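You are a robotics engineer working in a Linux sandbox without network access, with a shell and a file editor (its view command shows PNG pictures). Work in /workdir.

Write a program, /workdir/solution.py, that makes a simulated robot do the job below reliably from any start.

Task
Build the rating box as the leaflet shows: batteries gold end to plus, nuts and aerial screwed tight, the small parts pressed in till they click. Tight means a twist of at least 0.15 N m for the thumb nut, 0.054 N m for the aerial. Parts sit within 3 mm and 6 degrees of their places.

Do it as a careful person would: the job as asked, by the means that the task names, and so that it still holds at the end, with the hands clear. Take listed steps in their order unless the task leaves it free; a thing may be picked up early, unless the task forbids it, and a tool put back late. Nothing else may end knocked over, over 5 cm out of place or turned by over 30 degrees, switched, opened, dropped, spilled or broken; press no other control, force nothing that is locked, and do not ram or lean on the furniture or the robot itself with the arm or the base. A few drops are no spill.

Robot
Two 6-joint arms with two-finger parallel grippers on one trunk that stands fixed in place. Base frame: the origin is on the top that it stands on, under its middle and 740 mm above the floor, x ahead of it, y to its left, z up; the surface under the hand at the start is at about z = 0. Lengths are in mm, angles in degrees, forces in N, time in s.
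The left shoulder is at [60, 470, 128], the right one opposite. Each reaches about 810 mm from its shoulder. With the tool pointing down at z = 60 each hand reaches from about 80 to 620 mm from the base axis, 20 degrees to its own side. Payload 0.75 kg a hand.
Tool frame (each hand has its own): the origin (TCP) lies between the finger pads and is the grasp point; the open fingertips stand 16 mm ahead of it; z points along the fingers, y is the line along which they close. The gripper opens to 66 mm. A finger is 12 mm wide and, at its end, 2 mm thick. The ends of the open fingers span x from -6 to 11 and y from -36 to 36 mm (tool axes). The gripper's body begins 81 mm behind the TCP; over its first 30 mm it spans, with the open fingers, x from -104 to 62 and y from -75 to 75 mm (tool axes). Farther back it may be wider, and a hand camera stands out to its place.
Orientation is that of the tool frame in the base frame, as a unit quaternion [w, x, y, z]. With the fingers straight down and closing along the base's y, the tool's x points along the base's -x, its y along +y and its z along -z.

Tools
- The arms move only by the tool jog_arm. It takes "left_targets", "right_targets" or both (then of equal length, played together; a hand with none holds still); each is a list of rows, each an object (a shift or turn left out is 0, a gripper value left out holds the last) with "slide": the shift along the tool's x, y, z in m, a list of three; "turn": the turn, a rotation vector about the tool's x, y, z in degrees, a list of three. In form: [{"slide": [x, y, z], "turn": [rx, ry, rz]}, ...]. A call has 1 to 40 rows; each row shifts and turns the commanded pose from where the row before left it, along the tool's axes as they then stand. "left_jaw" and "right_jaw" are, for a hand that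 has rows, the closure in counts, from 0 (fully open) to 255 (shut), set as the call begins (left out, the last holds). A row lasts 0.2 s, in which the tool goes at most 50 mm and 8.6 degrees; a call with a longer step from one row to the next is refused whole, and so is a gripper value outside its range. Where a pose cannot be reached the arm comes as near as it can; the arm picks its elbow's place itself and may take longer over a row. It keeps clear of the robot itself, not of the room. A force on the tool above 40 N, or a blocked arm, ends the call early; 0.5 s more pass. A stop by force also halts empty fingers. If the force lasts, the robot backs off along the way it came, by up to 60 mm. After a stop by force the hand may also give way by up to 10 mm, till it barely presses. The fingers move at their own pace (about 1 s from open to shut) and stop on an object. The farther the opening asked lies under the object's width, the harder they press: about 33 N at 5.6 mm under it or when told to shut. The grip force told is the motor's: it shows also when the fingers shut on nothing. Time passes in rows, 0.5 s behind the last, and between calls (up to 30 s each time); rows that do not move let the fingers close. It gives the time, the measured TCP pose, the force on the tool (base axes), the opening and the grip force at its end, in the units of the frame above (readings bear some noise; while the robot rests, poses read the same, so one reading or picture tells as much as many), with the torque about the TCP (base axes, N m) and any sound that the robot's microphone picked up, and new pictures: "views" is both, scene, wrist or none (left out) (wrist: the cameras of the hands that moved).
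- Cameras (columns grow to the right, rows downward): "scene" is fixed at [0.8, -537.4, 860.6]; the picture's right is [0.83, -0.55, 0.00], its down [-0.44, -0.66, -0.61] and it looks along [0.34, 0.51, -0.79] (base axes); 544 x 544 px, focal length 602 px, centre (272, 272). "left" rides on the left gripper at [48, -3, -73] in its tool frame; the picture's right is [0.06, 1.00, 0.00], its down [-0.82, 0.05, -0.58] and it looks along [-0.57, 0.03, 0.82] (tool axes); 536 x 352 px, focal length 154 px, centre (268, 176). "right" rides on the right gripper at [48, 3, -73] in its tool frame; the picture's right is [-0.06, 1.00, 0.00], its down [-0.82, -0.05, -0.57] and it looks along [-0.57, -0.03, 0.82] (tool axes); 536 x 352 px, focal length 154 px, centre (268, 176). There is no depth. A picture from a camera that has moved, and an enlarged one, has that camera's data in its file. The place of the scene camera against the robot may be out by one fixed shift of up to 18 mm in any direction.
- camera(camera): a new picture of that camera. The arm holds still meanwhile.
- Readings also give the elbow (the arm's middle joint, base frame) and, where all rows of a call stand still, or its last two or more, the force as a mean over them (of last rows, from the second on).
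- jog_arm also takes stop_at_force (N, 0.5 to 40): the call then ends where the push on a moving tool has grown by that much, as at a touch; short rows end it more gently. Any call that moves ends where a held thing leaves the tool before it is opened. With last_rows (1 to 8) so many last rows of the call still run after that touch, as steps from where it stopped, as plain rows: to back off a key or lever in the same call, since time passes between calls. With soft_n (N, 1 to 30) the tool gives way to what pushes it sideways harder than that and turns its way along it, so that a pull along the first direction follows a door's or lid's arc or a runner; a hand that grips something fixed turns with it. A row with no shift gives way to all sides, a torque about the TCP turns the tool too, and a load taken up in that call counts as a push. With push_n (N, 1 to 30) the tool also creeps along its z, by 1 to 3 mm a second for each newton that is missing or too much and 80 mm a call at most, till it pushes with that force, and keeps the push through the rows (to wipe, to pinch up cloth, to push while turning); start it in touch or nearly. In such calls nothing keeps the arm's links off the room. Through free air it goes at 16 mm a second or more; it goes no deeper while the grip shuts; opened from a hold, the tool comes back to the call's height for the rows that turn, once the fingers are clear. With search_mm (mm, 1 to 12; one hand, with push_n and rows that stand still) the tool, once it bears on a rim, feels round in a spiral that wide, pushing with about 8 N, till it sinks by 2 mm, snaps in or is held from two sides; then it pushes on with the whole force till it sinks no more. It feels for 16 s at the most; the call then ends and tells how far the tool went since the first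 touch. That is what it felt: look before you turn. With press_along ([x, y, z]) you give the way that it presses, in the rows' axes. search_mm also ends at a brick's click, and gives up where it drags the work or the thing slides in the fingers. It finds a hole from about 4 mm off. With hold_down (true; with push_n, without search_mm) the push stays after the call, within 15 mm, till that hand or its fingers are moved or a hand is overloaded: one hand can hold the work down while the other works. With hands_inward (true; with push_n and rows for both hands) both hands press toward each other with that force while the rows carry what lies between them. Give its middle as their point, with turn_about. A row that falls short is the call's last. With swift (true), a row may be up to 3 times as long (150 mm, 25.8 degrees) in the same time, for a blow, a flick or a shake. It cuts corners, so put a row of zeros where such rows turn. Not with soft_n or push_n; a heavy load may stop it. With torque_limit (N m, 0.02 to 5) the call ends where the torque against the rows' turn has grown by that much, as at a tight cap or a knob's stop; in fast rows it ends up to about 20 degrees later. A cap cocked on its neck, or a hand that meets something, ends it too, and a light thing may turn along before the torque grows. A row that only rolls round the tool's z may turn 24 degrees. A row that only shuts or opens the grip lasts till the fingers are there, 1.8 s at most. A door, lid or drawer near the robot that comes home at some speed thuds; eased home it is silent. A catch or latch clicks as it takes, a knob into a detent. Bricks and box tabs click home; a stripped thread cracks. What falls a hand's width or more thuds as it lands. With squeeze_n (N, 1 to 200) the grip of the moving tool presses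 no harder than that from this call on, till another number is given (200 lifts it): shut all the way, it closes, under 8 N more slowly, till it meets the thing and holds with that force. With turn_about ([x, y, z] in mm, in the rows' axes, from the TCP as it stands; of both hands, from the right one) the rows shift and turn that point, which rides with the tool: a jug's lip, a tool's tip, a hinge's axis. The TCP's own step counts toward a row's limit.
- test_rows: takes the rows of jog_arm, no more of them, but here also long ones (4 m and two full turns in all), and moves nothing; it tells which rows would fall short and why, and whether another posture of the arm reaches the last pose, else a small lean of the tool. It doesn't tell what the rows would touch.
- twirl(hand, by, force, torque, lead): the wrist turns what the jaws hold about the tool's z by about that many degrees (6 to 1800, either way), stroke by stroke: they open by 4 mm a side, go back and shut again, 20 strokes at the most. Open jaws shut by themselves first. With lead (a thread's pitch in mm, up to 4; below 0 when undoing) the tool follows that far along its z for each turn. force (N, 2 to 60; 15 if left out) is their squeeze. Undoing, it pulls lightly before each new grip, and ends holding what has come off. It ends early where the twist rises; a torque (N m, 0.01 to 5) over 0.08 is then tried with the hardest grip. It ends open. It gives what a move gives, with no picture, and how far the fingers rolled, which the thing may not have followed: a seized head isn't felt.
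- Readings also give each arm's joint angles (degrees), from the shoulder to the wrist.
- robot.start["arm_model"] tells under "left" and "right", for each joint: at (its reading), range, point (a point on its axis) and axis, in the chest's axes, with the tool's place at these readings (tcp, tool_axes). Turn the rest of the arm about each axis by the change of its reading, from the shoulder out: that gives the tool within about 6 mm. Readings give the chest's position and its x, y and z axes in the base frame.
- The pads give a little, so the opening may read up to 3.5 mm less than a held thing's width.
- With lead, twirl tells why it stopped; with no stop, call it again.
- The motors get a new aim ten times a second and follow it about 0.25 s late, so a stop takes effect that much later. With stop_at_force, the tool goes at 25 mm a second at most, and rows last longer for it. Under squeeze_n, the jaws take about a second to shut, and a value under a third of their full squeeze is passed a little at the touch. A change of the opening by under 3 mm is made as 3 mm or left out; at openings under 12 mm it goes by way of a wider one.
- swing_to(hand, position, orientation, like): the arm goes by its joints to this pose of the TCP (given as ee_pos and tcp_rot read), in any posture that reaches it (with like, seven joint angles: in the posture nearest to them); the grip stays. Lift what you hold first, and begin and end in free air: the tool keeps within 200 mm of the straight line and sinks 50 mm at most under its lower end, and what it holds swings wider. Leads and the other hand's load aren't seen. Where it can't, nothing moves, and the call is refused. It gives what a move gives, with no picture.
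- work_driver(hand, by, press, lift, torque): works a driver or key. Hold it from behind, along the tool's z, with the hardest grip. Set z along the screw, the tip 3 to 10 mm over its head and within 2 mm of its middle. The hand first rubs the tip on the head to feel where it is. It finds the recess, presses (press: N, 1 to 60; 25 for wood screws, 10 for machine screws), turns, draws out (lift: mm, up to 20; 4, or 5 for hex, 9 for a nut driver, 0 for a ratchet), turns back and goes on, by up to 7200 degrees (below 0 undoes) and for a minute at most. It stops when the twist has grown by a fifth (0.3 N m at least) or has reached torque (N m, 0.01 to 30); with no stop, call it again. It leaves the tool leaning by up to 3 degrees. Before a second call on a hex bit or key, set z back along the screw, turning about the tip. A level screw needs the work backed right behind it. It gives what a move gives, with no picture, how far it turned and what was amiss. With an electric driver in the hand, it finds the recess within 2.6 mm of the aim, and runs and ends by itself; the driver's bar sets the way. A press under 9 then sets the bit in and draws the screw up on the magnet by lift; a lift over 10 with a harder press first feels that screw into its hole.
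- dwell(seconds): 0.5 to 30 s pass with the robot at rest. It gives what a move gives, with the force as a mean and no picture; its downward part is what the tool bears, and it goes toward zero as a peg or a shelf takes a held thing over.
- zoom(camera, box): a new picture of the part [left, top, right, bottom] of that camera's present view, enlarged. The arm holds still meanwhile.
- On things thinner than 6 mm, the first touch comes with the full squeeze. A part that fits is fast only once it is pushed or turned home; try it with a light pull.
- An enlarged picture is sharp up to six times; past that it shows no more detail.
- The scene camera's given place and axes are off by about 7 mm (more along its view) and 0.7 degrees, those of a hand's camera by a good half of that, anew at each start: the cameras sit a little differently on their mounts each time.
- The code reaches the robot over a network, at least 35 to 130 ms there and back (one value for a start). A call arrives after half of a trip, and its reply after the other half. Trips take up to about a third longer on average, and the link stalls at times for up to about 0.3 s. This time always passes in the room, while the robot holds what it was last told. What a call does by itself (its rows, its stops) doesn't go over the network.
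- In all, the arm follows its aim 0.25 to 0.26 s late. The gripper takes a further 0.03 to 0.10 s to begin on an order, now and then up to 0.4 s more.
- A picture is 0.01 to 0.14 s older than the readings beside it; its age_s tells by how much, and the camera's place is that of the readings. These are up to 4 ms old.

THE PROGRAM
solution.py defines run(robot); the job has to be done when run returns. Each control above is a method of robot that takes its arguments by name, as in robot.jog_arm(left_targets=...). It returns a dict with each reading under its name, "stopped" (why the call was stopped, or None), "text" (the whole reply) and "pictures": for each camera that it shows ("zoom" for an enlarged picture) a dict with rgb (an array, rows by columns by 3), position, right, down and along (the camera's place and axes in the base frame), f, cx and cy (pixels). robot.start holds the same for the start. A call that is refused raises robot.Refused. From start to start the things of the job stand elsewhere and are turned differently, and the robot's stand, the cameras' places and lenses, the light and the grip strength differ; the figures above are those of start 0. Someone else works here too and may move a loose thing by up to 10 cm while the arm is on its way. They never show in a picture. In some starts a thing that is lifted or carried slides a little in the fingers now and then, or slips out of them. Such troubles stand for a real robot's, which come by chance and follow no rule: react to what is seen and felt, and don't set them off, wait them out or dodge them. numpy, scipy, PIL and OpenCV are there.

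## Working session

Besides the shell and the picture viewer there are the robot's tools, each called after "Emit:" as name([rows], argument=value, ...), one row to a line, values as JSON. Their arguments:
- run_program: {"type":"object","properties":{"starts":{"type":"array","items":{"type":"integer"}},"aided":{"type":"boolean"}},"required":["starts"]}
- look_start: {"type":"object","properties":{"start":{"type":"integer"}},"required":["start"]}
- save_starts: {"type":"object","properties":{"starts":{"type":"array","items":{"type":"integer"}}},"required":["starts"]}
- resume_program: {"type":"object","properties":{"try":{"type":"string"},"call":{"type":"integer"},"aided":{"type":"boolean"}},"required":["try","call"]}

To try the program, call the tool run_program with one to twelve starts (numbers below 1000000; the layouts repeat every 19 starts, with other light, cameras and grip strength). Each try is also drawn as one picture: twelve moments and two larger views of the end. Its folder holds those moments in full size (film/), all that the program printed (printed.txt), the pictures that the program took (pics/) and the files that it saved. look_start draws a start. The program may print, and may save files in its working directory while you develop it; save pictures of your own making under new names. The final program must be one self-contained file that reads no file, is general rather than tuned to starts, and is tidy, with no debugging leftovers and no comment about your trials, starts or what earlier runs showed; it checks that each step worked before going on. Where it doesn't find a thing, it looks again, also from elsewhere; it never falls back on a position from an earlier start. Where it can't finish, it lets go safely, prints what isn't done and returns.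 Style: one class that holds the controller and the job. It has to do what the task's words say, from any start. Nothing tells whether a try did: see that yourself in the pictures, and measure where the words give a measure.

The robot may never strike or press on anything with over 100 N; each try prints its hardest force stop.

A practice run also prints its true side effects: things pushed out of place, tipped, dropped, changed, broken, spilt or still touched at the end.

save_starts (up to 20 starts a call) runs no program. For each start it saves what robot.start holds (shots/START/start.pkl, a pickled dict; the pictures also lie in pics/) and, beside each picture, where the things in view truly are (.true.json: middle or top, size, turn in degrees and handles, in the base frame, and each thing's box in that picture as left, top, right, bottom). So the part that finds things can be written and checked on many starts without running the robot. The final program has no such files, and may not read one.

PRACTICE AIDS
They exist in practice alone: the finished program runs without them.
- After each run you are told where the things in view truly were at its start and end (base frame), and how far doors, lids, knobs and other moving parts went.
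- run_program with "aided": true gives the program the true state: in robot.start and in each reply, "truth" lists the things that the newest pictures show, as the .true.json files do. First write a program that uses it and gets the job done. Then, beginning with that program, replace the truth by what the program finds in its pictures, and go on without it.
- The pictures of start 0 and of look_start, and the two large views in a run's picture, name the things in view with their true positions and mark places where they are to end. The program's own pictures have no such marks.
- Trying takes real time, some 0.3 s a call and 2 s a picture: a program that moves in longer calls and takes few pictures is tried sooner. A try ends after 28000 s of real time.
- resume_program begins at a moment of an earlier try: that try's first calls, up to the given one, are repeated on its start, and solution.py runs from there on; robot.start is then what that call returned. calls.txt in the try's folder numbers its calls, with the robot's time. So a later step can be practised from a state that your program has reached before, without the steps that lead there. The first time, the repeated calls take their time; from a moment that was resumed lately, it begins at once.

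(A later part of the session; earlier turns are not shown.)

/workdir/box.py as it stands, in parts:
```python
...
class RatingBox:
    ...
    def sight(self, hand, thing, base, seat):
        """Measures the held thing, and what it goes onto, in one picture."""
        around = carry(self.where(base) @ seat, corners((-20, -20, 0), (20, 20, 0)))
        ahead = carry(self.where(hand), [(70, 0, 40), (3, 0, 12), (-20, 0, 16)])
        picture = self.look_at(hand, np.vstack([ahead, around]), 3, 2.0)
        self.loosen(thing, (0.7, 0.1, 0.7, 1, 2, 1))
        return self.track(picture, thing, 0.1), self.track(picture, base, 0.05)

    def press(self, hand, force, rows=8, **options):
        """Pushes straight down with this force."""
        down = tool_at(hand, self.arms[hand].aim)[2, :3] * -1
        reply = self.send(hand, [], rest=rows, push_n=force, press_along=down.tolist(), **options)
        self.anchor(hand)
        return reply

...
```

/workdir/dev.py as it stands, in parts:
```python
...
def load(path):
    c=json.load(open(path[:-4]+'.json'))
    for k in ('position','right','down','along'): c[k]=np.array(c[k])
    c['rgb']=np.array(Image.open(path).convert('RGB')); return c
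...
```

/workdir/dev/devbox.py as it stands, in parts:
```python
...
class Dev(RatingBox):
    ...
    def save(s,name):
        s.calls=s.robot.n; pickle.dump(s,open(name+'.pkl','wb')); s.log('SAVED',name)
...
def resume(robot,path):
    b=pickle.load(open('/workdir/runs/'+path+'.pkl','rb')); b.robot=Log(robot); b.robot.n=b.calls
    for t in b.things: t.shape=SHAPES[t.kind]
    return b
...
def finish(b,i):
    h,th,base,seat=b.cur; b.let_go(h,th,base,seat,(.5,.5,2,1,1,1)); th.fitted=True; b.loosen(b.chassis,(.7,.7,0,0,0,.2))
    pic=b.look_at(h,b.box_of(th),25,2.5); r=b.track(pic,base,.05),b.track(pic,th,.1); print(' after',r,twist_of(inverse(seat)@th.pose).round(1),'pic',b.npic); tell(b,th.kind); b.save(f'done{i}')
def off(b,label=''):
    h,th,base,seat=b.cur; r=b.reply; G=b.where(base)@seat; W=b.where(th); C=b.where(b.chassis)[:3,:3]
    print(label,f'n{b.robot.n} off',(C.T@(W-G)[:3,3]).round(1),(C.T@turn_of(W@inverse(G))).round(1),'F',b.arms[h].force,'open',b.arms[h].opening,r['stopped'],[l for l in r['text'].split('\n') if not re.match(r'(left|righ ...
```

```bash
cd /workdir; cat src/h_handle.py dev/devbox.py solution.py dev/ov.py dev/dims.py; cat runs/021_start2/log.txt | tail -80
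```

```text
    # ------------------------------------------------------------ handling

    def box_of(self, thing):
        return carry(self.where(thing), corners(*bounds(thing.shape)))

    def close_look(self, hand, thing, margin):
        """Measures a thing on the table from near by."""
        self.loosen(thing, on_table(thing.kind, 2.5, 2) * np.array([1, 1, 0, 0, 0, 1]))
        return self.track(self.look_at(hand, self.box_of(thing), margin), thing, 0.2)

    def lower(self, hand, tool, **options):
        """Goes on down to a pose; the arm may meet something on the way."""
        return self.send(hand, self.aims_along(hand, self.line_to(hand, tool)), pace=6, **options)

    def sink_to(self, hand, tool):
        """Goes down to a pose's height, making up for what friction holds back."""
        self.lower(hand, tool)
        for _ in range(3):
            short = (self.where(hand) - tool)[2, 3]
            if short < 0.8:
                break
            aim = shifted(tool_at(hand, self.arms[hand].aim), z=-short)
            self.send(hand, [joints_at(hand, aim, self.arms[hand].aim)], pace=3)

    def pick(self, thing, move):
        """Takes a thing from the table. Gives whether it is in the hand."""
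        hand, arm = move.hand, self.arms[move.hand]
        width = HOLDS[thing.kind][0]
        thing.pose = move.start
        self.park(OTHER[hand])
        self.travel(hand, shifted(move.start @ move.grip, z=STANDOFF), opening=FULL_OPENING)
        if not self.close_look(hand, thing, 25):
            return False
        tip = carry(self.where(thing) @ move.grip, (0, 0, FINGERTIP))[2]
        above = min(self.box_of(thing)[:, 2].max() - tip + 6, 28)
        self.settle(hand, shifted(self.where(thing) @ move.grip, z=above), 1.0)
        if not self.close_look(hand, thing, 10):
            return False
        tool = self.where(thing) @ move.grip
        self.settle(hand, shifted(tool, z=above), 0.8, opening=width + JAW_SLACK)
        self.sink_to(hand, tool)
        self.set_jaws(hand, 0, rest=3)
        if abs(arm.opening - width + 1.5) > 3:
            self.set_jaws(hand, width + JAW_SLACK, rest=2)
            self.rise(hand, STANDOFF)
            return False
        held = inverse(self.where(hand)) @ self.where(thing)
        held[1, 3] -= carry(held, (0, 0, HOLDS[thing.kind][1]))[1]
        self.put(thing, hand, held, (1.5, 0.3, 1.0, 2, 3, 2))
        arm.load = thing
        self.rise(hand, STANDOFF, pace=15)
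        return True

    def tool_for(self, thing, goal):
        """The tool's pose that brings the held thing to a goal."""
        return goal @ inverse(thing.pose)

    def sight(self, hand, thing, base, seat):
        """Measures the held thing, and what it goes onto, in one picture."""
        around = carry(self.where(base) @ seat, corners((-20, -20, 0), (20, 20, 0)))
        ahead = carry(self.where(hand), [(70, 0, 40), (3, 0, 12), (-20, 0, 16)])
        picture = self.look_at(hand, np.vstack([ahead, around]), 3, 2.0)
        self.loosen(thing, (0.7, 0.1, 0.7, 1, 2, 1))
        return self.track(picture, thing, 0.1), self.track(picture, base, 0.05)

    def press(self, hand, force, rows=8, **options):
        """Pushes straight down with this force."""
        down = tool_at(hand, self.arms[hand].aim)[2, :3] * -1
        reply = self.send(hand, [], rest=rows, push_n=force, press_along=down.tolist(), **options)
        self.anchor(hand)
        return reply

    def offset(self, thing, base, seat):
        """How far a thing is from its seat: sideways, upward and in angle."""
        placed, goal = self.where(thing), self.where(base) @ seat
        axis = 2 if thing.kind in ROUND else slice(3)
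        return norm((placed - goal)[:2, 3]), (placed - goal)[2, 3], math.degrees(np.abs(placed - goal)[:3, axis].max())

    def line_up(self, hand, thing, base, seat):
        """Brings the held thing to just above its seat."""
        hover = ENTRIES[thing.kind][0] + 4
        for _ in range(3):
            self.settle(hand, shifted(self.tool_for(thing, self.where(base) @ seat), z=hover), 0.7)
            self.sight(hand, thing, base, seat)
            if self.offset(thing, base, seat)[0] < 0.9:
                break

    def let_go(self, hand, thing, parent, placed, deviations):
        self.set_jaws(hand, HOLDS[thing.kind][0] + JAW_SLACK / 2 + 2, rest=2)
        self.arms[hand].load = None
        self.put(thing, parent, placed, deviations)
        self.rise(hand, 30, pace=10)
"""dev only: logging subclass, checkpoints"""
import sys; sys.path[:0]=['/workdir']
import pickle, os, time, traceback
from box import *
from harness import Log
from PIL import Image, ImageDraw
def overlay(b,pic,things=None,text=''):
    im=(255*(pic.rgb.clip(0,255)/255)**.75).astype(np.uint8)
    im[cv2.morphologyEx(pic.free.astype(np.uint8),cv2.MORPH_GRADIENT,np.ones((2,2)))>0]=(0,200,255)
    eye=pic.camera[:3,3]
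    for t in things or b.known():
        W=b.where(t); L=outline(t.shape,carry(inverse(W),eye),max(.3,3*norm(W[:3,3]-eye)/pic.focus)); P=carry(W,L[:,:3])
        if not len(P) or not in_view(pic,P).any(): continue
        r,c,i=pixel_at(pic.free,project(pic,P[~b.blocked(pic,P,t)])); im[r[i],c[i]]=(255,0,255)
    im=Image.fromarray(im); ImageDraw.Draw(im).text((3,3),text,fill=(255,255,0)); return im
KIND={'rating box chassis':'chassis','circuit board':'board','rating box hood':'hood','radio module':'radio','thumb nut':'nut','volume knob':'knob','lamp lens':'lens'}
kind_of=lambda n:KIND.get(n,n.split()[0])
class Dev(RatingBox):
    npic=0; keep=True; truth=()
    def __getstate__(s): return {k:v for k,v in s.__dict__.items() if k not in('robot','pic')}
    def log(s,*a):
        with open('log.txt','a') as f: print(s.robot.n,*a,file=f)
    def save(s,name):
        s.calls=s.robot.n; pickle.dump(s,open(name+'.pkl','wb')); s.log('SAVED',name)
    def take_in(s,reply):
        s.reply=reply; r=super().take_in(reply)
        if reply['stopped'] or reply.get('heard'): s.log('  reply',reply['stopped'],reply.get('heard'))
        return r
    def shoot(s,hand,box=None):
        reply = s.robot.zoom(camera=hand, box=box) if box else s.robot.camera(camera=hand)
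        s.truth=reply.get('truth',()); s.npic+=1
        s.pic=s.develop(hand, next(iter(reply["pictures"].values()))); s.pic.n=s.npic; s.pic.notes=''
        s.draw(s.pic); return s.pic
    def draw(s,pic): os.makedirs('ov',exist_ok=True); overlay(s,pic,text=f'{pic.n} {pic.hand} {pic.notes}').save(f'ov/{pic.n:03d}.jpg',quality=88)
    def match(s,*a): s.lastmatch=r=super().match(*a); return r
    def track(s,pic,thing,*a,**k):
        before=s.against_camera(pic,thing)[0]; before=inverse(pic.camera)@before; s.lastshare=None
        r=super().track(pic,thing,*a,**k)
        if r is not None:
            after=s.against_camera(pic,thing)[0]; d=twist_of(inverse(pose(*after[:3,3]))@after@inverse(pic.camera@before)@pose(*after[:3,3]))
            s.log(f' pic{pic.n} {thing.kind} {r} score {s.lastmatch.score:.2f} share {s.lastmatch.share:.2f} moved',d.round(1))
            pic.notes+=f' {thing.kind}:{int(r)}'; s.draw(pic)
            if s.keep and norm((after-pic.camera)[:3,3])<260:
                os.makedirs('tr',exist_ok=True); pickle.dump((SimpleNamespace(rgb=pic.rgb.astype(np.float16),free=pic.free,focus=pic.focus,centre=pic.centre,camera=pic.camera.copy()),after,thing.parent if isinstance(thing.parent,str) else None),open(f'tr/{pic.n:03d}_{thing.kind}.pkl','wb'))
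        return r
    def settle(s,hand,tool,*a,**k):
        n=s.robot.n; r=super().settle(hand,tool,*a,**k); W=s.where(hand)
        s.log(' settle',s.robot.n-n,(W-tool)[:3,3].round(1),turn_of(W@inverse(tool)).round(1)); return r
def resume(robot,path):
    b=pickle.load(open('/workdir/runs/'+path+'.pkl','rb')); b.robot=Log(robot); b.robot.n=b.calls
    for t in b.things: t.shape=SHAPES[t.kind]
    return b
def tell(b,*kinds,hand=None):
    """true pose of things relative to the true chassis"""
    r=b.robot.camera(camera='scene'); T=r.get('truth',[])
    if hand: T=T+b.robot.camera(camera=hand).get('truth',[])
    ch=[t for t in T if 'chassis' in t['name']]; C=pose(*ch[0]['centre'][:2],0,rz=ch[0]['yaw']) if ch else np.eye(4)
    if ch: print('  chassis',ch[0]['centre'],ch[0]['yaw'],end=' ')
    for t in {(t['name'],tuple(t['centre'])):t for t in T}.values():
        if kind_of(t['name']) in kinds and abs(carry(inverse(C),t['centre'])[1])<60: print('|',t['name'],carry(inverse(C),t['centre']).round(1),round(wrap(t['yaw']-heading(C)),1),t['tilt'],end=' ')
    print()
def state(b,hand,label=''):
    a=b.arms[hand]; r=b.reply
    s=f'{label} n{b.robot.n} F{a.force} open {a.opening} stop {r["stopped"]} sound {r.get("sound")}'
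    if a.load is not None: s+=' part@chassis '+str(twist_of(inverse(b.where(b.chassis))@b.where(a.load)).round(1))
    else: s+=' tip@chassis '+str(carry(inverse(b.where(b.chassis))@b.where(hand),(3,0,16)).round(1))
    print(s)
def bring(b,i):
    kind,base,seat=STEPS[i]; base=getattr(b,base); th=min([t for t in b.things if t.kind==kind and not t.fitted],key=lambda t:norm((b.where(t)-b.where(base)@seat)[:3,3]))
    while True:
        m=b.plan(th,b.where(base)@seat); h=m.hand
        ok=b.pick(th,m); print(i,kind,h,'final',m.final,'pick',ok,'opening',b.arms[h].opening,'pic',b.npic)
        if not ok: raise RuntimeError('pick')
        if m.final: break
        b.travel(h,shifted(b.tool_for(th,m.goal),z=STANDOFF)); b.track(b.look_at(h,b.box_of(th)),th,.1)
        b.settle(h,shifted(b.tool_for(th,m.goal),z=8),2); b.press(h,3,4); W=b.where(th); print(' set down',twist_of(inverse(m.goal)@W))
        b.let_go(h,th,None,shifted(m.goal,*(W-m.goal)[:2,3]),on_table(kind,3,3))
    seat=inverse(b.where(base))@m.goal
    b.travel(h,shifted(b.tool_for(th,m.goal),z=STANDOFF)); r=b.sight(h,th,base,seat)
    b.line_up(h,th,base,seat)
    print(r,'in hand',twist_of(th.pose@m.grip).round(1),'pic',b.npic); b.cur=(h,th,base,seat); b.save(f'hover{i}'); return b.cur
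def finish(b,i):
    h,th,base,seat=b.cur; b.let_go(h,th,base,seat,(.5,.5,2,1,1,1)); th.fitted=True; b.loosen(b.chassis,(.7,.7,0,0,0,.2))
    pic=b.look_at(h,b.box_of(th),25,2.5); r=b.track(pic,base,.05),b.track(pic,th,.1); print(' after',r,twist_of(inverse(seat)@th.pose).round(1),'pic',b.npic); tell(b,th.kind); b.save(f'done{i}')
def off(b,label=''):
    h,th,base,seat=b.cur; r=b.reply; G=b.where(base)@seat; W=b.where(th); C=b.where(b.chassis)[:3,:3]
    print(label,f'n{b.robot.n} off',(C.T@(W-G)[:3,3]).round(1),(C.T@turn_of(W@inverse(G))).round(1),'F',b.arms[h].force,'open',b.arms[h].opening,r['stopped'],[l for l in r['text'].split('\n') if not re.match(r'(left|right|time_s|chest)',l)])
import sys; sys.path[:0]=['/workdir/dev']
from devbox import *
def run(robot):
    b=resume(robot,'016_start2/surveyed')
    for t in b.things[3:5]: t.pose=pose(*t.pose[:2,3],15,rz=math.degrees(math.atan2(t.pose[1,2],t.pose[0,2])))@pose(ry=90)
    for i in range(5):
        h,th,base,seat=bring(b,i); off(b,'hover')
        for f in (5,20):
            b.press(h,f); off(b,f'press{f}')
        finish(b,i)
import sys,glob
from PIL import Image
# usage: ov.py run cols items...   item = number (overlay) | pN (raw picture) | path
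run=glob.glob('/workdir/runs/'+sys.argv[1]+'*')[0]; cols=int(sys.argv[2]); ims=[]
raw=sorted(f for f in glob.glob(run+'/pics/*.png') if '/000_' not in f)
for a in sys.argv[3:]:
    if '-' in a and a.replace('-','').isdigit(): lo,hi=map(int,a.split('-')); ims+=[Image.open(f'{run}/ov/{k:03d}.jpg') for k in range(lo,hi+1) if glob.glob(f'{run}/ov/{k:03d}.jpg')]
    elif a.isdigit(): ims.append(Image.open(f'{run}/ov/{int(a):03d}.jpg'))
    elif a[0]=='p' and a[1:].lstrip('-').isdigit(): ims.append(Image.open(raw[int(a[1:])]))
    else: ims.append(Image.open(run+'/'+a))
w,h=536,352; W=Image.new('RGB',(w*min(cols,len(ims)),h*((len(ims)+cols-1)//cols)))
for k,i in enumerate(ims):
    i=i.convert('RGB'); i.thumbnail((w,h)); W.paste(i,(w*(k%cols),h*(k//cols)))
W.save('/workdir/v/a.png')
import sys,glob; sys.path[:0]=['/workdir/dev']
from devbox import *
from data import sheet
def fitdims(files,make,p0,sd,psd=(3,3,3,3,3,3),show=True):
    D=[pickle.load(open(f,'rb')) for g in files for f in sorted(glob.glob('/workdir/runs/'+g))]
    for d in D: d[0].rgb=d[0].rgb.astype(np.float32)
    p0=np.array(p0,float); p=p0.copy(); n=len(p); X=np.zeros((len(D),6))
    for reach in (8,8,6,5,4,3,2,2,2):
        H=np.diag(1/np.square(np.r_[sd,np.tile(psd,len(D))])); g=-H@np.r_[p-p0,X.ravel()]; rs=[]
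        for k,(pic,W,par) in enumerate(D):
            M=displaced(W,X[k]); eye=carry(inverse(M),pic.camera[:3,3]); L=outline(make(*p),eye,.7); P=carry(M,L[:,:3]); ok=in_view(pic,P); L=L[ok]; P=P[ok]
            N,off,cl=edge_offsets(pic,P,L[:,3:6]@M[:3,:3].T,reach); u=project(pic,P); J=np.zeros((len(P),len(g)))
            for j in range(n):
                q=p.copy(); q[j]+=.02; L2=outline(make(*q),eye,.7)
                d=np.linalg.norm(L[:,None,:3]-L2[None,:,:3],axis=2)+5*(1-np.abs(L[:,3:6]@L2[:,3:6].T)); i=d.argmin(1); v=L2[i,:3]-L[:,:3]; v-=(v*L[:,3:6]).sum(1)[:,None]*L[:,3:6]; v[np.linalg.norm(v,axis=1)>.05]=0
                J[:,j]=((project(pic,carry(M,L[:,:3]+v))-u)*N).sum(1)/.02
            for j in range(6): J[:,n+6*k+j]=((project(pic,carry(displaced(M,np.eye(6)[j]*.01),L[:,:3]))-u)*N).sum(1)/.01
            w=cl/(max(.6,reach/3.5)**2+off**2)/6; H+=J.T@(w[:,None]*J); g+=J.T@(w*off); rs.append(np.mean(np.abs(off)<1.1))
        st=np.linalg.solve(H,g); p+=st[:n]; X+=st[n:].reshape(-1,6)
    print('p',p.round(2),'+-',np.sqrt(np.diag(np.linalg.inv(H))[:n]).round(2),'share',np.round(rs,2)); print(' pose change',X.round(1).tolist())
    ims=[]
    for k,(pic,W,par) in enumerate(D):
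        M=displaced(W,X[k]); im=(255*(pic.rgb.clip(0,255)/255)**.7).astype(np.uint8); P=carry(M,outline(make(*p),carry(inverse(M),pic.camera[:3,3]),.6)[:,:3])
        r,c,i=pixel_at(pic.free,project(pic,P)); im[r[i],c[i]]=(255,0,255); ims.append(im)
    return ims,[twist_of(displaced(d[1],x)) for d,x in zip(D,X)]
38  pic17 battery True score 0.81 share 0.90 moved [-3.5  2.7  0.8 -2.9  0.2  4. ]
42  settle 4 [-0.4 -0.2  1.2] [-0.   0.  -0.1]
43  pic18 battery True score 0.78 share 0.88 moved [-0.8 -0.7  0.3 -0.3 -0.  -0.2]
46  settle 3 [-0.2  0.4 -0.7] [ 0.1  0.  -0.3]
51  pic19 battery True score 0.74 share 0.95 moved [-0.  -0.2  0.  -0.2  0.   0.6]
51  pic19 chassis True score 0.85 share 0.83 moved [ 1.3 -5.3 -0.9 -1.2 -0.4  0.3]
53  settle 2 [ 0.4 -0.2 -0.3] [-0.  -0.1  0.2]
54  pic20 battery True score 0.73 share 0.94 moved [-0.1  0.   0.  -0.1  0.  -0.5]
54  pic20 chassis True score 0.85 share 0.82 moved [ 0.2 -0.2  1.1  0.3 -0.3 -0.2]
55  settle 1 [0.1 0.2 0.1] [-0.3  0.1 -0.2]
56  pic21 battery True score 0.73 share 0.93 moved [-0.   0.1  0.1  0.   0.  -0.1]
56  pic21 chassis True score 0.86 share 0.82 moved [-0.1 -0.2  0.2  0.1 -0.  -0. ]
56 SAVED hover0
58   reply None snap
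61  pic22 chassis True score 0.85 share 0.82 moved [ 0.2 -0.3  0.1  0.  -0.2 -0.1]
61  pic22 battery True score 0.71 share 0.92 moved [-0.1 -0.4  2.2  0.8 -0.   0.3]
62 SAVED done0
64  pic23 battery True score 0.80 share 0.95 moved [-5.6  3.9 -0.6 -2.3  0.5  3.6]
67  settle 3 [-0.7  0.1  0.2] [ 0.1  0.1 -0.1]
68  pic24 battery True score 0.80 share 0.92 moved [-0.3 -0.6  0.2 -0.2  0.1 -0.3]
69  settle 1 [ 0.3  0.  -0.4] [-0.1 -0.  -0.1]
74  pic25 battery True score 0.77 share 0.91 moved [ 0.2  0.4  0.6 -0.8  0.   0.8]
74  pic25 chassis True score 0.88 share 0.81 moved [ 1.6 -2.5 -0.5 -0.5 -0.2  0.1]
76  settle 2 [ 0.   0.1 -1.9] [ 0.2  0.2 -0.2]
77  pic26 battery True score 0.78 share 0.90 moved [ 0.   0.2  0.1  0.8 -0.   0.2]
77  pic26 chassis True score 0.89 share 0.76 moved [-0.  -0.5  0.3 -0.1 -0.1  0.1]
77 SAVED hover1
79   reply None snap
82  pic27 chassis True score 0.86 share 0.70 moved [ 0.1 -1.2  0.1  0.1 -0.1  0. ]
82  pic27 battery True score 0.70 share 0.94 moved [-0.  -0.   0.8  0.6 -0.  -0.1]
83 SAVED done1
85  pic28 board True score 0.93 share 0.92 moved [ 0.1  0.7  0.   0.2 -0.4 -0.2]
86  settle 1 [ 0.7 -0.2  1.1] [ 0.1 -0.3 -0.3]
87  pic29 board True score 0.95 share 0.90 moved [-0.   0.1  0.  -0.  -0.2  0. ]
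88  settle 1 [ 0.5 -0.2 -0.1] [-0.2 -0.1 -0.4]
93  pic30 board True score 0.93 share 0.85 moved [ 0.  -0.3 -0.  -0.1 -0.3  0.4]
93  pic30 chassis True score 0.87 share 1.00 moved [-0.6 -0.7 -0.3 -0.1  0.2  0.1]
95  settle 2 [ 0.2  0.2 -0.1] [-0.  -0.1  0.1]
96  pic31 board True score 0.91 share 0.88 moved [ 0.  -0.   0.1 -0.1 -0.2  0. ]
96  pic31 chassis True score 0.93 share 1.00 moved [ 0.2  0.2  0.1  0.1 -0.  -0. ]
100  settle 4 [ 1.3 -0.   1.2] [-0.2 -0.1  0.1]
101  pic32 board True score 0.91 share 0.87 moved [-0.   0.   0.  -0.  -0.3  0. ]
101  pic32 chassis True score 0.91 share 1.00 moved [ 0.2 -0.1  0.2 -0.  -0.  -0. ]
103  settle 2 [0.2 0.2 0.7] [ 0.1  0.  -0.2]
104  pic33 board True score 0.89 share 0.87 moved [0.  0.  0.  0.  0.1 0. ]
104  pic33 chassis True score 0.93 share 1.00 moved [-0. -0.  0. -0.  0.  0.]
104 SAVED hover2
109  pic34 chassis True score 0.89 share 0.88 moved [-0.1 -1.9  0.4 -0.4  0.1  0.2]
109  pic34 board True score 0.86 share 0.91 moved [ 0.8  0.3  1.   0.3 -0.7 -0.1]
110 SAVED done2
112  pic35 radio True score 0.89 share 0.90 moved [ 1.1  2.4 -0.4  0.1  0.1 -0.6]
116  settle 4 [0.9 1.  0.1] [ 0.1 -0.2 -0. ]
117  pic36 radio True score 0.94 share 0.90 moved [ 0.2  0.2 -0.3  0.2  0.1  0.3]
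119  settle 2 [-0.3  0.7 -0.4] [0.1 0.2 0.4]
125  pic37 radio True score 0.70 share 0.78 moved [0.4 0.4 0.4 1.  0.  1.2]
125  pic37 board True score 0.87 share 0.94 moved [ 0.4 -1.6  0.5 -0.5 -0.1  0.2]
129  settle 4 [ 0.9  0.6 -0.4] [-0.  -0.1 -0.3]
130  pic38 radio True score 0.74 share 0.78 moved [ 0.2  0.1  0.2  0.  -2.2  1.2]
130  pic38 board True score 0.88 share 0.86 moved [-0.3 -0.   0.1 -0.1  0.   0. ]
132  settle 2 [ 0.4 -0.3  0.4] [0.2 0.1 0. ]
133  pic39 radio True score 0.74 share 0.78 moved [ 0.1  0.9  0.6  3.7 -1.3  0.5]
133  pic39 board True score 0.89 share 0.85 moved [ 0.3 -0.1  0.1 -0.   0.  -0. ]
133 SAVED hover3
138  pic40 board True score 0.84 share 1.00 moved [-0.2  0.4 -0.1  0.   0.1  0. ]
138  pic40 radio True score 0.80 share 0.61 moved [ 1.  -2.6  7.2  2.5 -0.7  0.7]
139 SAVED done3
141  pic41 buzzer True score 0.96 share 0.95 moved [-4.2  3.4  0.8  0.3  0.1  1.5]
143  settle 2 [ 0.5  0.4 -1.6] [-0.1  0.2  0.1]
144  pic42 buzzer True score 0.94 share 0.92 moved [-0.4 -0.   0.5 -0.  -0.2 -5.4]
147  settle 3 [ 0.4 -0.5 -0.7] [0.  0.1 0.1]
152  pic43 buzzer True score 0.77 share 0.98 moved [-0.4  0.7 -0.7  3.7  2.5  0.1]
152  pic43 board True score 0.84 share 0.95 moved [-0.2 -0.8  0.3 -0.2  0.   0. ]
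154  settle 2 [0.  0.1 0.4] [ 0.2  0.1 -0.2]
155  pic44 buzzer True score 0.69 share 0.89 moved [-0.1  0.  -0.1  0.   0.4  0. ]
155  pic44 board True score 0.85 share 0.95 moved [-0.2 -0.2  0.1 -0.   0.   0. ]
155 SAVED hover4
157   reply None snap
160  pic45 board True score 0.83 share 0.92 moved [-0.5  0.6 -0.1  0.1 -0.1  0.1]
160  pic45 buzzer True score 0.81 share 0.92 moved [ 0.2 -0.1  0.3 -0.3 -0.  -0. ]
161 SAVED done4
```

```bash
cd /workdir; python dev/ov.py 021 3 34-40 p-12 p-11; ls runs/021_start2 runs/021_start2/pics | head -150 | tr '\n' ' '
```

```text
runs/021_start2: calls.pkl calls.txt done0.pkl done1.pkl done2.pkl done3.pkl done4.pkl film film.png hover0.pkl hover1.pkl hover2.pkl hover3.pkl hover4.pkl log.txt ov pics printed.txt solution.py tr  runs/021_start2/pics: 047_zoom.json 047_zoom.png 054_zoom.json 054_zoom.png 065_zoom.json 065_zoom.png 069_zoom.json 069_zoom.png 071_zoom.json 071_zoom.png 078_zoom.json 078_zoom.png 079_scene.json 079_scene.png 082_zoom.json 082_zoom.png 087_zoom.json 087_zoom.png 095_zoom.json 095_zoom.png 099_zoom.json 099_zoom.png 105_zoom.json 105_zoom.png 106_scene.json 106_scene.png 108_zoom.json 108_zoom.png 111_zoom.json 111_zoom.png 118_zoom.json 118_zoom.png 121_zoom.json 121_zoom.png 128_zoom.json 128_zoom.png 131_zoom.json 131_zoom.png 137_zoom.json 137_zoom.png 138_scene.json 138_scene.png 140_zoom.json 140_zoom.png 146_zoom.json 146_zoom.png 155_zoom.json 155_zoom.png 161_zoom.json 161_zoom.png 165_zoom.json 165_zoom.png 170_zoom.json 170_zoom.png 171_scene.json 171_scene.png 173_zoom.json 173_zoom.png 176_zoom.json 176_zoom.png 185_zoom.json 185_zoom.png 189_zoom.json 189_zoom.png 194_zoom.json 194_zoom.png 195_scene.json 195_scene.png 
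```

View /workdir/v/a.png

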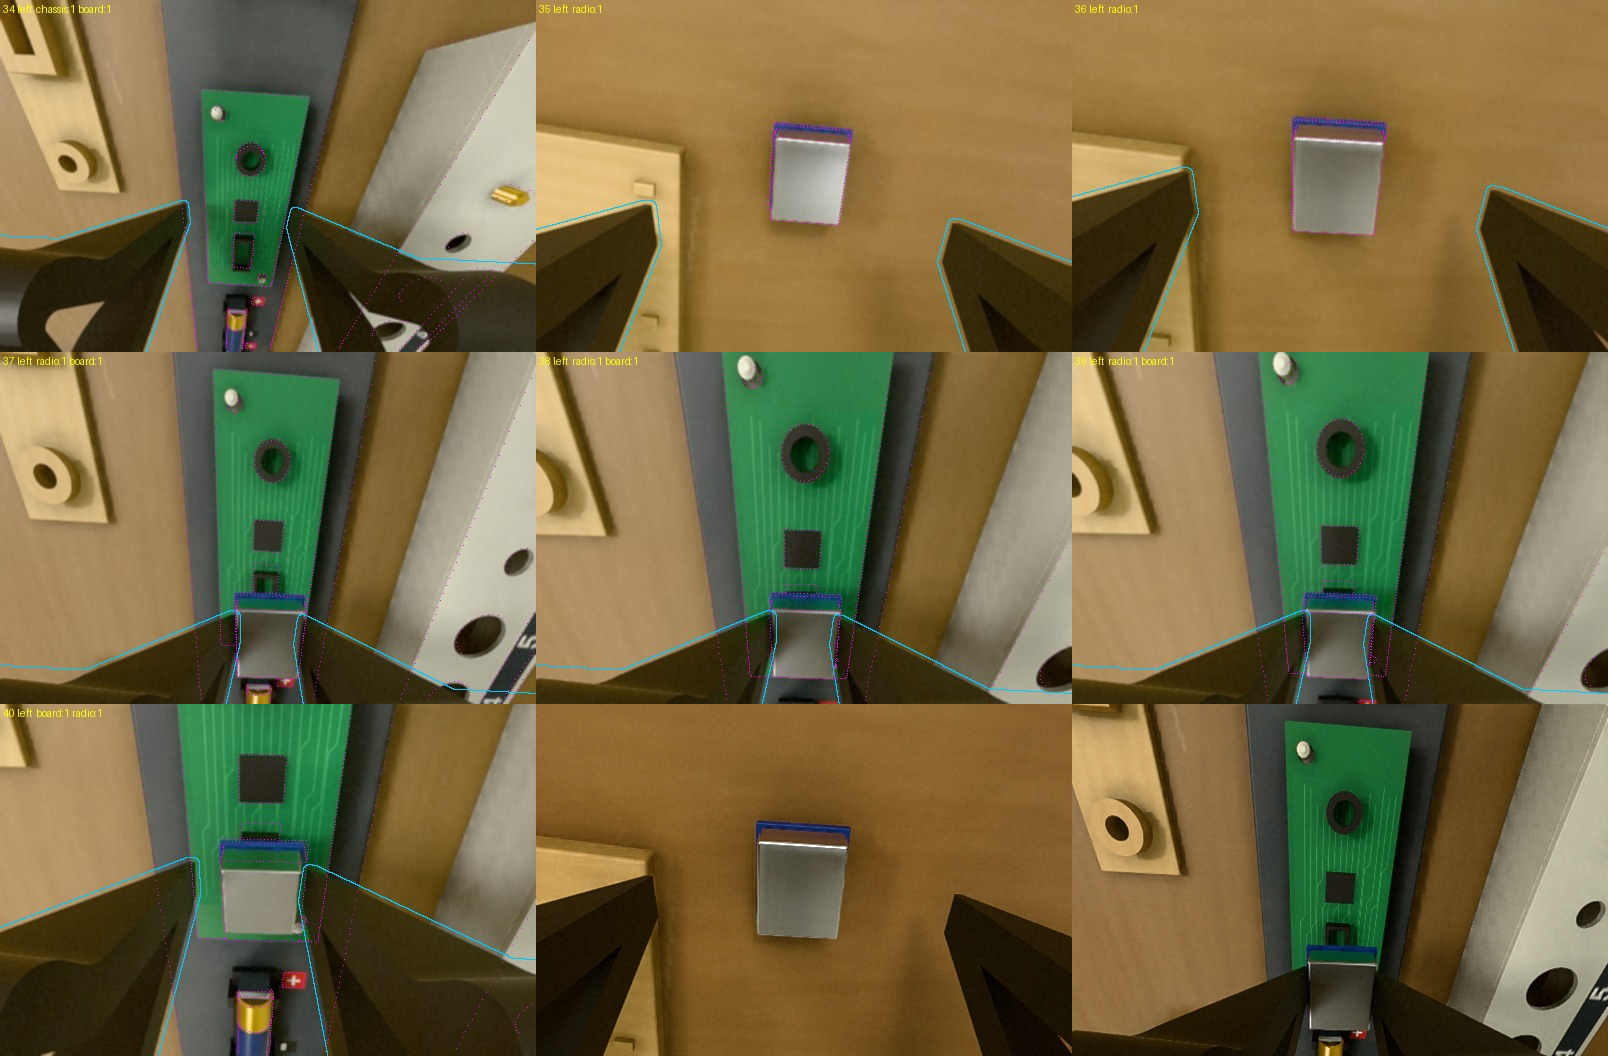

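```bash
cd /workdir; python - <<'E'
import json,glob
f=sorted(glob.glob('shots/2/pics/*scene*.true.json'))
print(f)
for g in sorted(glob.glob('shots/2/**/*.true.json',recursive=True)):
    d=json.load(open(g))
    print(g, type(d))
    for t in (d if isinstance(d,list) else d.get('things',d)): print('  ',t)
    break
E
python - <<'E'
import sys; sys.path[:0]=['/workdir/dev']
from PIL import Image
r='/workdir/runs/021_start2/pics/'
W=Image.new('RGB',(1600,700))
W.paste(Image.open(r+'137_zoom.png').crop((190,120,320,330)).resize((433,700),Image.LANCZOS),(0,0))
W.paste(Image.open(r+'111_zoom.png').crop((170,60,360,330)).resize((493,700),Image.LANCZOS),(440,0))
W.paste(Image.open(r+'170_zoom.png').crop((170,60,380,280)).resize((668,700),Image.LANCZOS),(935,0))
W=W.point(lambda v:int(255*(v/255)**.55))
W.save('/workdir/v/a.png')
E
```

```text
['shots/2/pics/000_scene.true.json']
shots/2/pics/000_left.true.json <class 'dict'>
   {'name': 'rating box chassis', 'centre': [296.0, 46.0, 33.0], 'size': [344.0, 72.0, 65.0], 'yaw': 90.0, 'tilt': 0, 'foot_top_z': [0.0, 65.0], 'box': [110, 62, 302, 117]}
   {'name': 'circuit board', 'centre': [232.0, 347.0, 22.0], 'size': [104.0, 42.0, 8.0], 'yaw': -108.0, 'tilt': 0, 'foot_top_z': [18.0, 26.0], 'box': [347, 35, 410, 89]}
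   {'name': 'rating box hood', 'centre': [393.0, 8.0, 28.0], 'size': [334.0, 56.0, 55.0], 'yaw': 89.0, 'tilt': 0, 'foot_top_z': [0.0, 55.0], 'box': [110, 118, 276, 161]}
   {'name': 'battery', 'centre': [373.0, 258.0, 15.0], 'size': [50.0, 14.0, 14.0], 'yaw': -94.0, 'tilt': 10, 'foot_top_z': [7.0, 23.0], 'box': [300, 133, 324, 142]}
   {'name': 'battery', 'centre': [423.0, 255.0, 15.0], 'size': [50.0, 14.0, 14.0], 'yaw': -94.0, 'tilt': 10, 'foot_top_z': [7.0, 23.0], 'box': [295, 153, 317, 161]}
   {'name': 'radio module', 'centre': [356.0, 328.0, 8.0], 'size': [26.0, 22.0, 16.0], 'yaw': 180.0, 'tilt': 0, 'foot_top_z': [0.0, 16.0], 'box': [336, 124, 350, 137]}
   {'name': 'buzzer', 'centre': [468.0, 161.0, 8.0], 'size': [18.0, 18.0, 15.0], 'yaw': 106.0, 'tilt': 0, 'foot_top_z': [0.0, 15.0], 'box': [263, 166, 270, 174]}
   {'name': 'thumb nut', 'centre': [134.0, -181.0, 9.0], 'size': [22.0, 22.0, 18.0], 'yaw': -107.0, 'tilt': 0, 'foot_top_z': [0.0, 18.0]}
   {'name': 'thumb nut', 'centre': [282.0, -194.0, 9.0], 'size': [22.0, 22.0, 18.0], 'yaw': -138.0, 'tilt': 0, 'foot_top_z': [0.0, 18.0], 'box': [75, 67, 95, 81]}
   {'name': 'red push button', 'centre': [337.0, -233.0, 12.0], 'size': [27.0, 27.0, 24.0], 'yaw': 146.0, 'tilt': 0, 'foot_top_z': [0.0, 24.0], 'box': [69, 97, 91, 112]}
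   {'name': 'orange push button', 'centre': [92.0, -297.0, 12.0], 'size': [27.0, 27.0, 24.0], 'yaw': 159.0, 'tilt': 0, 'foot_top_z': [0.0, 24.0]}
   {'name': 'yellow push button', 'centre': [410.0, -228.0, 12.0], 'size': [27.0, 27.0, 24.0], 'yaw': 18.0, 'tilt': 0, 'foot_top_z': [0.0, 24.0], 'box': [92, 133, 110, 145]}
   {'name': 'green push button', 'centre': [196.0, 2.0, 12.0], 'size': [27.0, 27.0, 24.0], 'yaw': -51.0, 'tilt': 0, 'foot_top_z': [0.0, 24.0], 'box': [167, 6, 188, 31]}
   {'name': 'blue push button', 'centre': [503.0, -268.0, 12.0], 'size': [27.0, 27.0, 24.0], 'yaw': 147.0, 'tilt': 0, 'foot_top_z': [0.0, 24.0], 'box': [95, 167, 112, 178]}
   {'name': 'volume knob', 'centre': [312.0, -350.0, 9.0], 'size': [21.0, 21.0, 18.0], 'yaw': 124.0, 'tilt': 0, 'foot_top_z': [0.0, 18.0], 'box': [2, 80, 27, 93]}
   {'name': 'lamp lens', 'centre': [226.0, -312.0, 10.0], 'size': [16.0, 16.0, 20.0], 'yaw': 95.0, 'tilt': 180, 'foot_top_z': [0.0, 20.0], 'box': [0, 25, 8, 36]}
```

View /workdir/v/a.png

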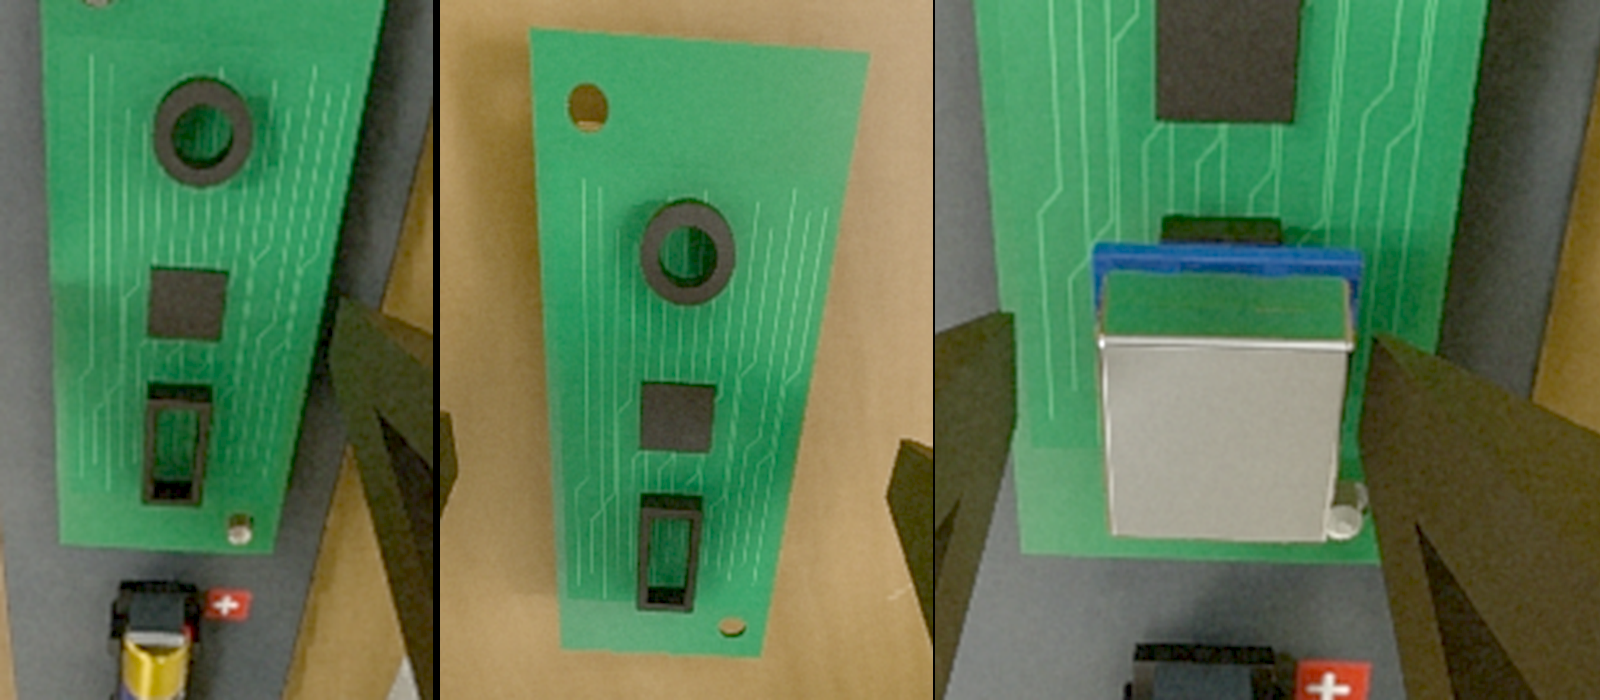

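```bash
cd /workdir; cat runs/021_start2/printed.txt | cut -c1-330; grep -n "" runs/021_start2/calls.txt | sed -n 125,145p | cut -c1-200; cat harness.py
```

```text
0 battery left final True pick True opening 12.8 pic 18
(True, True) in hand [ 1.2 -0.2 -0.3 -0.1 -0.1  0.3] pic 21
hover n56 off [-0.8 -0.2 14.6] [-0.1  0.2 -0.2] F [ 0.7 -0.2  0.6] open 12.8 None []
press5 n57 off [0.1 0.5 5.3] [ 0.2  0.4 -0.2] F [-2.7  4.4  7.3] open 12.8 None []
press20 n58 off [-0.3  0.4 -0.1] [-0.1  0.9 -0.2] F [-4.8  9.8 19.3] open 12.8 None ['heard: snap']
 after (True, True) [ 2.  -0.  -0.3  0.3  0.8  0. ] pic 22
  chassis [296.0, 46.0, 33.0] 90.0 | battery [-108.    1.   21.] 0.0 11 
1 battery left final True pick True opening 12.8 pic 24
(True, True) in hand [ 0.7  0.2 -1.2  0.1 -0.1 -0.9] pic 26
hover n77 off [-0.4 -0.1 12.4] [ 0.  -1.1 -0.1] F [-0.5  0.9  0.2] open 12.8 None []
press5 n78 off [0.4 0.  5.2] [ 0.2 -0.8 -0.1] F [-0.5 -0.5  5.7] open 12.8 None []
press20 n79 off [-0.1  0.1  0.7] [ 0.  -0.4 -0.1] F [-5.5  8.2 19.6] open 12.8 None ['heard: snap']
 after (True, True) [ 0.8 -0.  -0.  -0.1  0.6 -0. ] pic 27
  chassis [296.0, 46.0, 33.0] 90.0 | battery [-108.    1.   21.] 0.0 11 | battery [-44.   0.  21.] -1.0 10 
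2 board left final True pick True opening 40.8 pic 29
(True, True) in hand [ 0.2 -0.1 -1.2 -0.3 -0.1 -0.1] pic 33
hover n104 off [-1.  -0.5 10.8] [-0.1 -0.2 -0.3] F [0.1 0.2 0.6] open 40.8 None []
press5 n105 off [ 0.2 -0.2  1.1] [-0.   0.  -0.2] F [-1.9  0.6  6.9] open 40.8 None []
press20 n106 off [-0.3 -0.4  0.9] [-0.2  0.4 -0.2] F [-3.1  3.8 20.7] open 40.8 None []
 after (True, True) [ 0.1 -0.7  0.9 -0.7 -0.3 -0.1] pic 34
  chassis [296.0, 46.0, 33.0] 90.0 | circuit board [59. -1. 24.] 0.0 0 
3 radio left final True pick True opening 20.9 pic 36
(True, True) in hand [ 0.  -0.3 -1.2 -3.   4.8 -3.2] pic 39
hover n133 off [-0.5 -0.7 10.9] [-1.3 -4.   0.5] F [-0.5  0.4  0.4] open 20.8 None []
press5 n134 off [ 0.4 -0.5  5.6] [-1.1 -3.9  0.5] F [-0.6  0.   3.1] open 20.8 None []
press20 n135 off [-1.6 -0.1  1.6] [-1.5 -3.1  0.5] F [-4.8  6.4 20.7] open 20.8 None []
 after (True, True) [-2.1 -1.1  7.4 -0.6 -2.4  0.6] pic 40
  chassis [296.0, 46.0, 33.0] 90.0 | radio module [36. -1. 34.] -1.0 14 
4 buzzer left final True pick True opening 16.3 pic 42
(True, True) in hand [-1.2  0.2 -0.4  0.9  4.6 -0. ] pic 44
hover n155 off [-0.5 -0.7 10. ] [ 0.4 -0.3 -0.2] F [-0.3 -0.6  1.1] open 16.3 None []
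press5 n156 off [0.3 0.1 0.1] [ 0.5 -0.2  0. ] F [-2.9  1.6  7.8] open 16.3 None []
press20 n157 off [-0.5 -0.1 -1.4] [0.3 0.2 0.1] F [-4.5  6.3 20.4] open 16.3 None ['heard: snap']
 after (True, True) [ 0.1  0.1  0.3 -0.1 -0.3 -0. ] pic 45
  chassis [296.0, 46.0, 33.0] 90.0 | buzzer [88.  0. 31.] -41.0 0 
125:125 238.7 s zoom
126:126 242.4 s jog_arm
127:127 246.2 s jog_arm
128:128 250.0 s jog_arm
129:129 253.8 s jog_arm
130:130 253.8 s zoom
131:131 257.6 s jog_arm
132:132 261.4 s jog_arm
133:133 261.5 s zoom
134:134 264.2 s jog_arm
135:135 266.4 s jog_arm
136:136 267.5 s jog_arm
137:137 269.3 s jog_arm
138:138 269.4 s zoom
139:139 269.9 s camera
140:140 273.7 s jog_arm
141:141 273.8 s zoom
142:142 277.4 s jog_arm
143:143 281.1 s jog_arm
144:144 281.2 s zoom
145:145 285.2 s jog_arm
"""dev only: logs every call"""
import pickle, time, numpy as np
np.set_printoptions(precision=2,suppress=True,linewidth=170)
class Log:
    def __init__(s,robot,path='calls.pkl'):
        s._r=robot; s.Refused=robot.Refused; s.start=robot.start; s.n=0; s.f=open(path,'wb'); s.t=0
        pickle.dump(('start',{},{k:v for k,v in robot.start.items() if k!='pictures'}),s.f)
    def __getattr__(s,name):
        def call(**k):
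            s.n+=1; t=time.time(); r=getattr(s._r,name)(**k); s.t+=time.time()-t
            pickle.dump((name,k,{a:({c:{e:f for e,f in d.items() if e!='rgb'} for c,d in b.items()} if a=='pictures' else b) for a,b in r.items()}),s.f); s.f.flush()
            return r
        return call
def read(path):
    out=[]
    with open(path,'rb') as f:
        while True:
            try: out.append(pickle.load(f))
            except EOFError: return out
```

```bash
cd /workdir; cat > solution.py <<'E'
import sys; sys.path[:0]=['/workdir/dev']
from devbox import *
def run(robot):
    b=resume(robot,'021_start2/hover3'); h,th,base,seat=b.cur
    r=b.press(h,20,4,search_mm=3); off(b,'search'); print(r['time_s'])
    b.sight(h,th,base,seat); off(b,'seen')
    finish(b,3)
E
```

```text
(no output)
```

Emit:
resume_program(try="021_start2", call=133, aided=true)

```text
start 2: the program ran to its end; ended at 283 s after 6 calls; force stops 0; side effects: none; picture: runs/022_start2/film.png
truly, at the start (base frame, mm): rating box chassis middle [296.0, 46.0, 33.0], turned 90.0 degrees; circuit board middle [232.0, 347.0, 22.0], turned -108.0 degrees; rating box hood middle [393.0, 8.0, 28.0], turned 89.0 degrees; battery middle [373.0, 258.0, 15.0], turned -94.0 degrees; battery middle [423.0, 255.0, 15.0], turned -94.0 degrees; radio module middle [356.0, 328.0, 8.0], turned 180.0 degrees; buzzer middle [468.0, 161.0, 8.0], turned 106.0 degrees; thumb nut middle [134.0, -181.0, 9.0], turned -107.0 degrees; thumb nut middle [282.0, -194.0, 9.0], turned -138.0 degrees; red push button middle [337.0, -233.0, 12.0], turned 146.0 degrees; orange push button middle [92.0, -297.0, 12.0], turned 159.0 degrees; yellow push button middle [410.0, -228.0, 12.0], turned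 18.0 degrees; green push button middle [196.0, 2.0, 12.0], turned -51.0 degrees; blue push button middle [503.0, -268.0, 12.0], turned 147.0 degrees; volume knob middle [312.0, -350.0, 9.0], turned 124.0 degrees; lamp lens middle [226.0, -312.0, 10.0], turned 95.0 degrees
truly, at the end (base frame, mm): rating box chassis middle [296.0, 46.0, 33.0], turned 90.0 degrees; circuit board middle [297.0, 106.0, 24.0], turned 90.0 degrees; rating box hood middle [393.0, 8.0, 28.0], turned 89.0 degrees; battery middle [295.0, -62.0, 21.0], turned 90.0 degrees; battery middle [296.0, 2.0, 21.0], turned 89.0 degrees; radio module middle [297.0, 82.0, 34.0], turned 88.0 degrees; thumb nut middle [134.0, -181.0, 9.0], turned -107.0 degrees; thumb nut middle [282.0, -194.0, 9.0], turned -138.0 degrees; red push button middle [337.0, -233.0, 12.0], turned 146.0 degrees; orange push button middle [92.0, -297.0, 12.0], turned 159.0 degrees; yellow push button middle [410.0, -228.0, 12.0], turned 18.0 degrees; green push button middle [196.0, 2.0, 12.0], turned -51.0 degrees; blue push button middle [503.0, -268.0, 12.0], turned 147.0 degrees; volume knob middle [312.0, -350.0, 9.0], turned 124.0 degrees; lamp lens middle [226.0, -312.0, 10.0], turned 95.0 degrees; aerial middle [217.0, -252.0, 42.0], turned -155.0 degrees
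search n134 off [ 1.  -1.1  4.7] [-0.7 -4.  -0.3] F [-5.1  6.4  9.8] open 20.8 None ['the left tool went since the first touch: [0.6, 0.5, -1.0]']
278.9
seen n135 off [-1.1 -1.4  5.2] [-1.  -4.  -0.9] F [-5.1  6.4  9.8] open 20.8 None ['the left tool went since the first touch: [0.6, 0.5, -1.0]']
 after (True, True) [-2.   0.9 10.9  2.2 -2.9 -2.5] pic 41
  chassis [296.0, 46.0, 33.0] 90.0 | radio module [36. -1. 34.] -2.0 14
```

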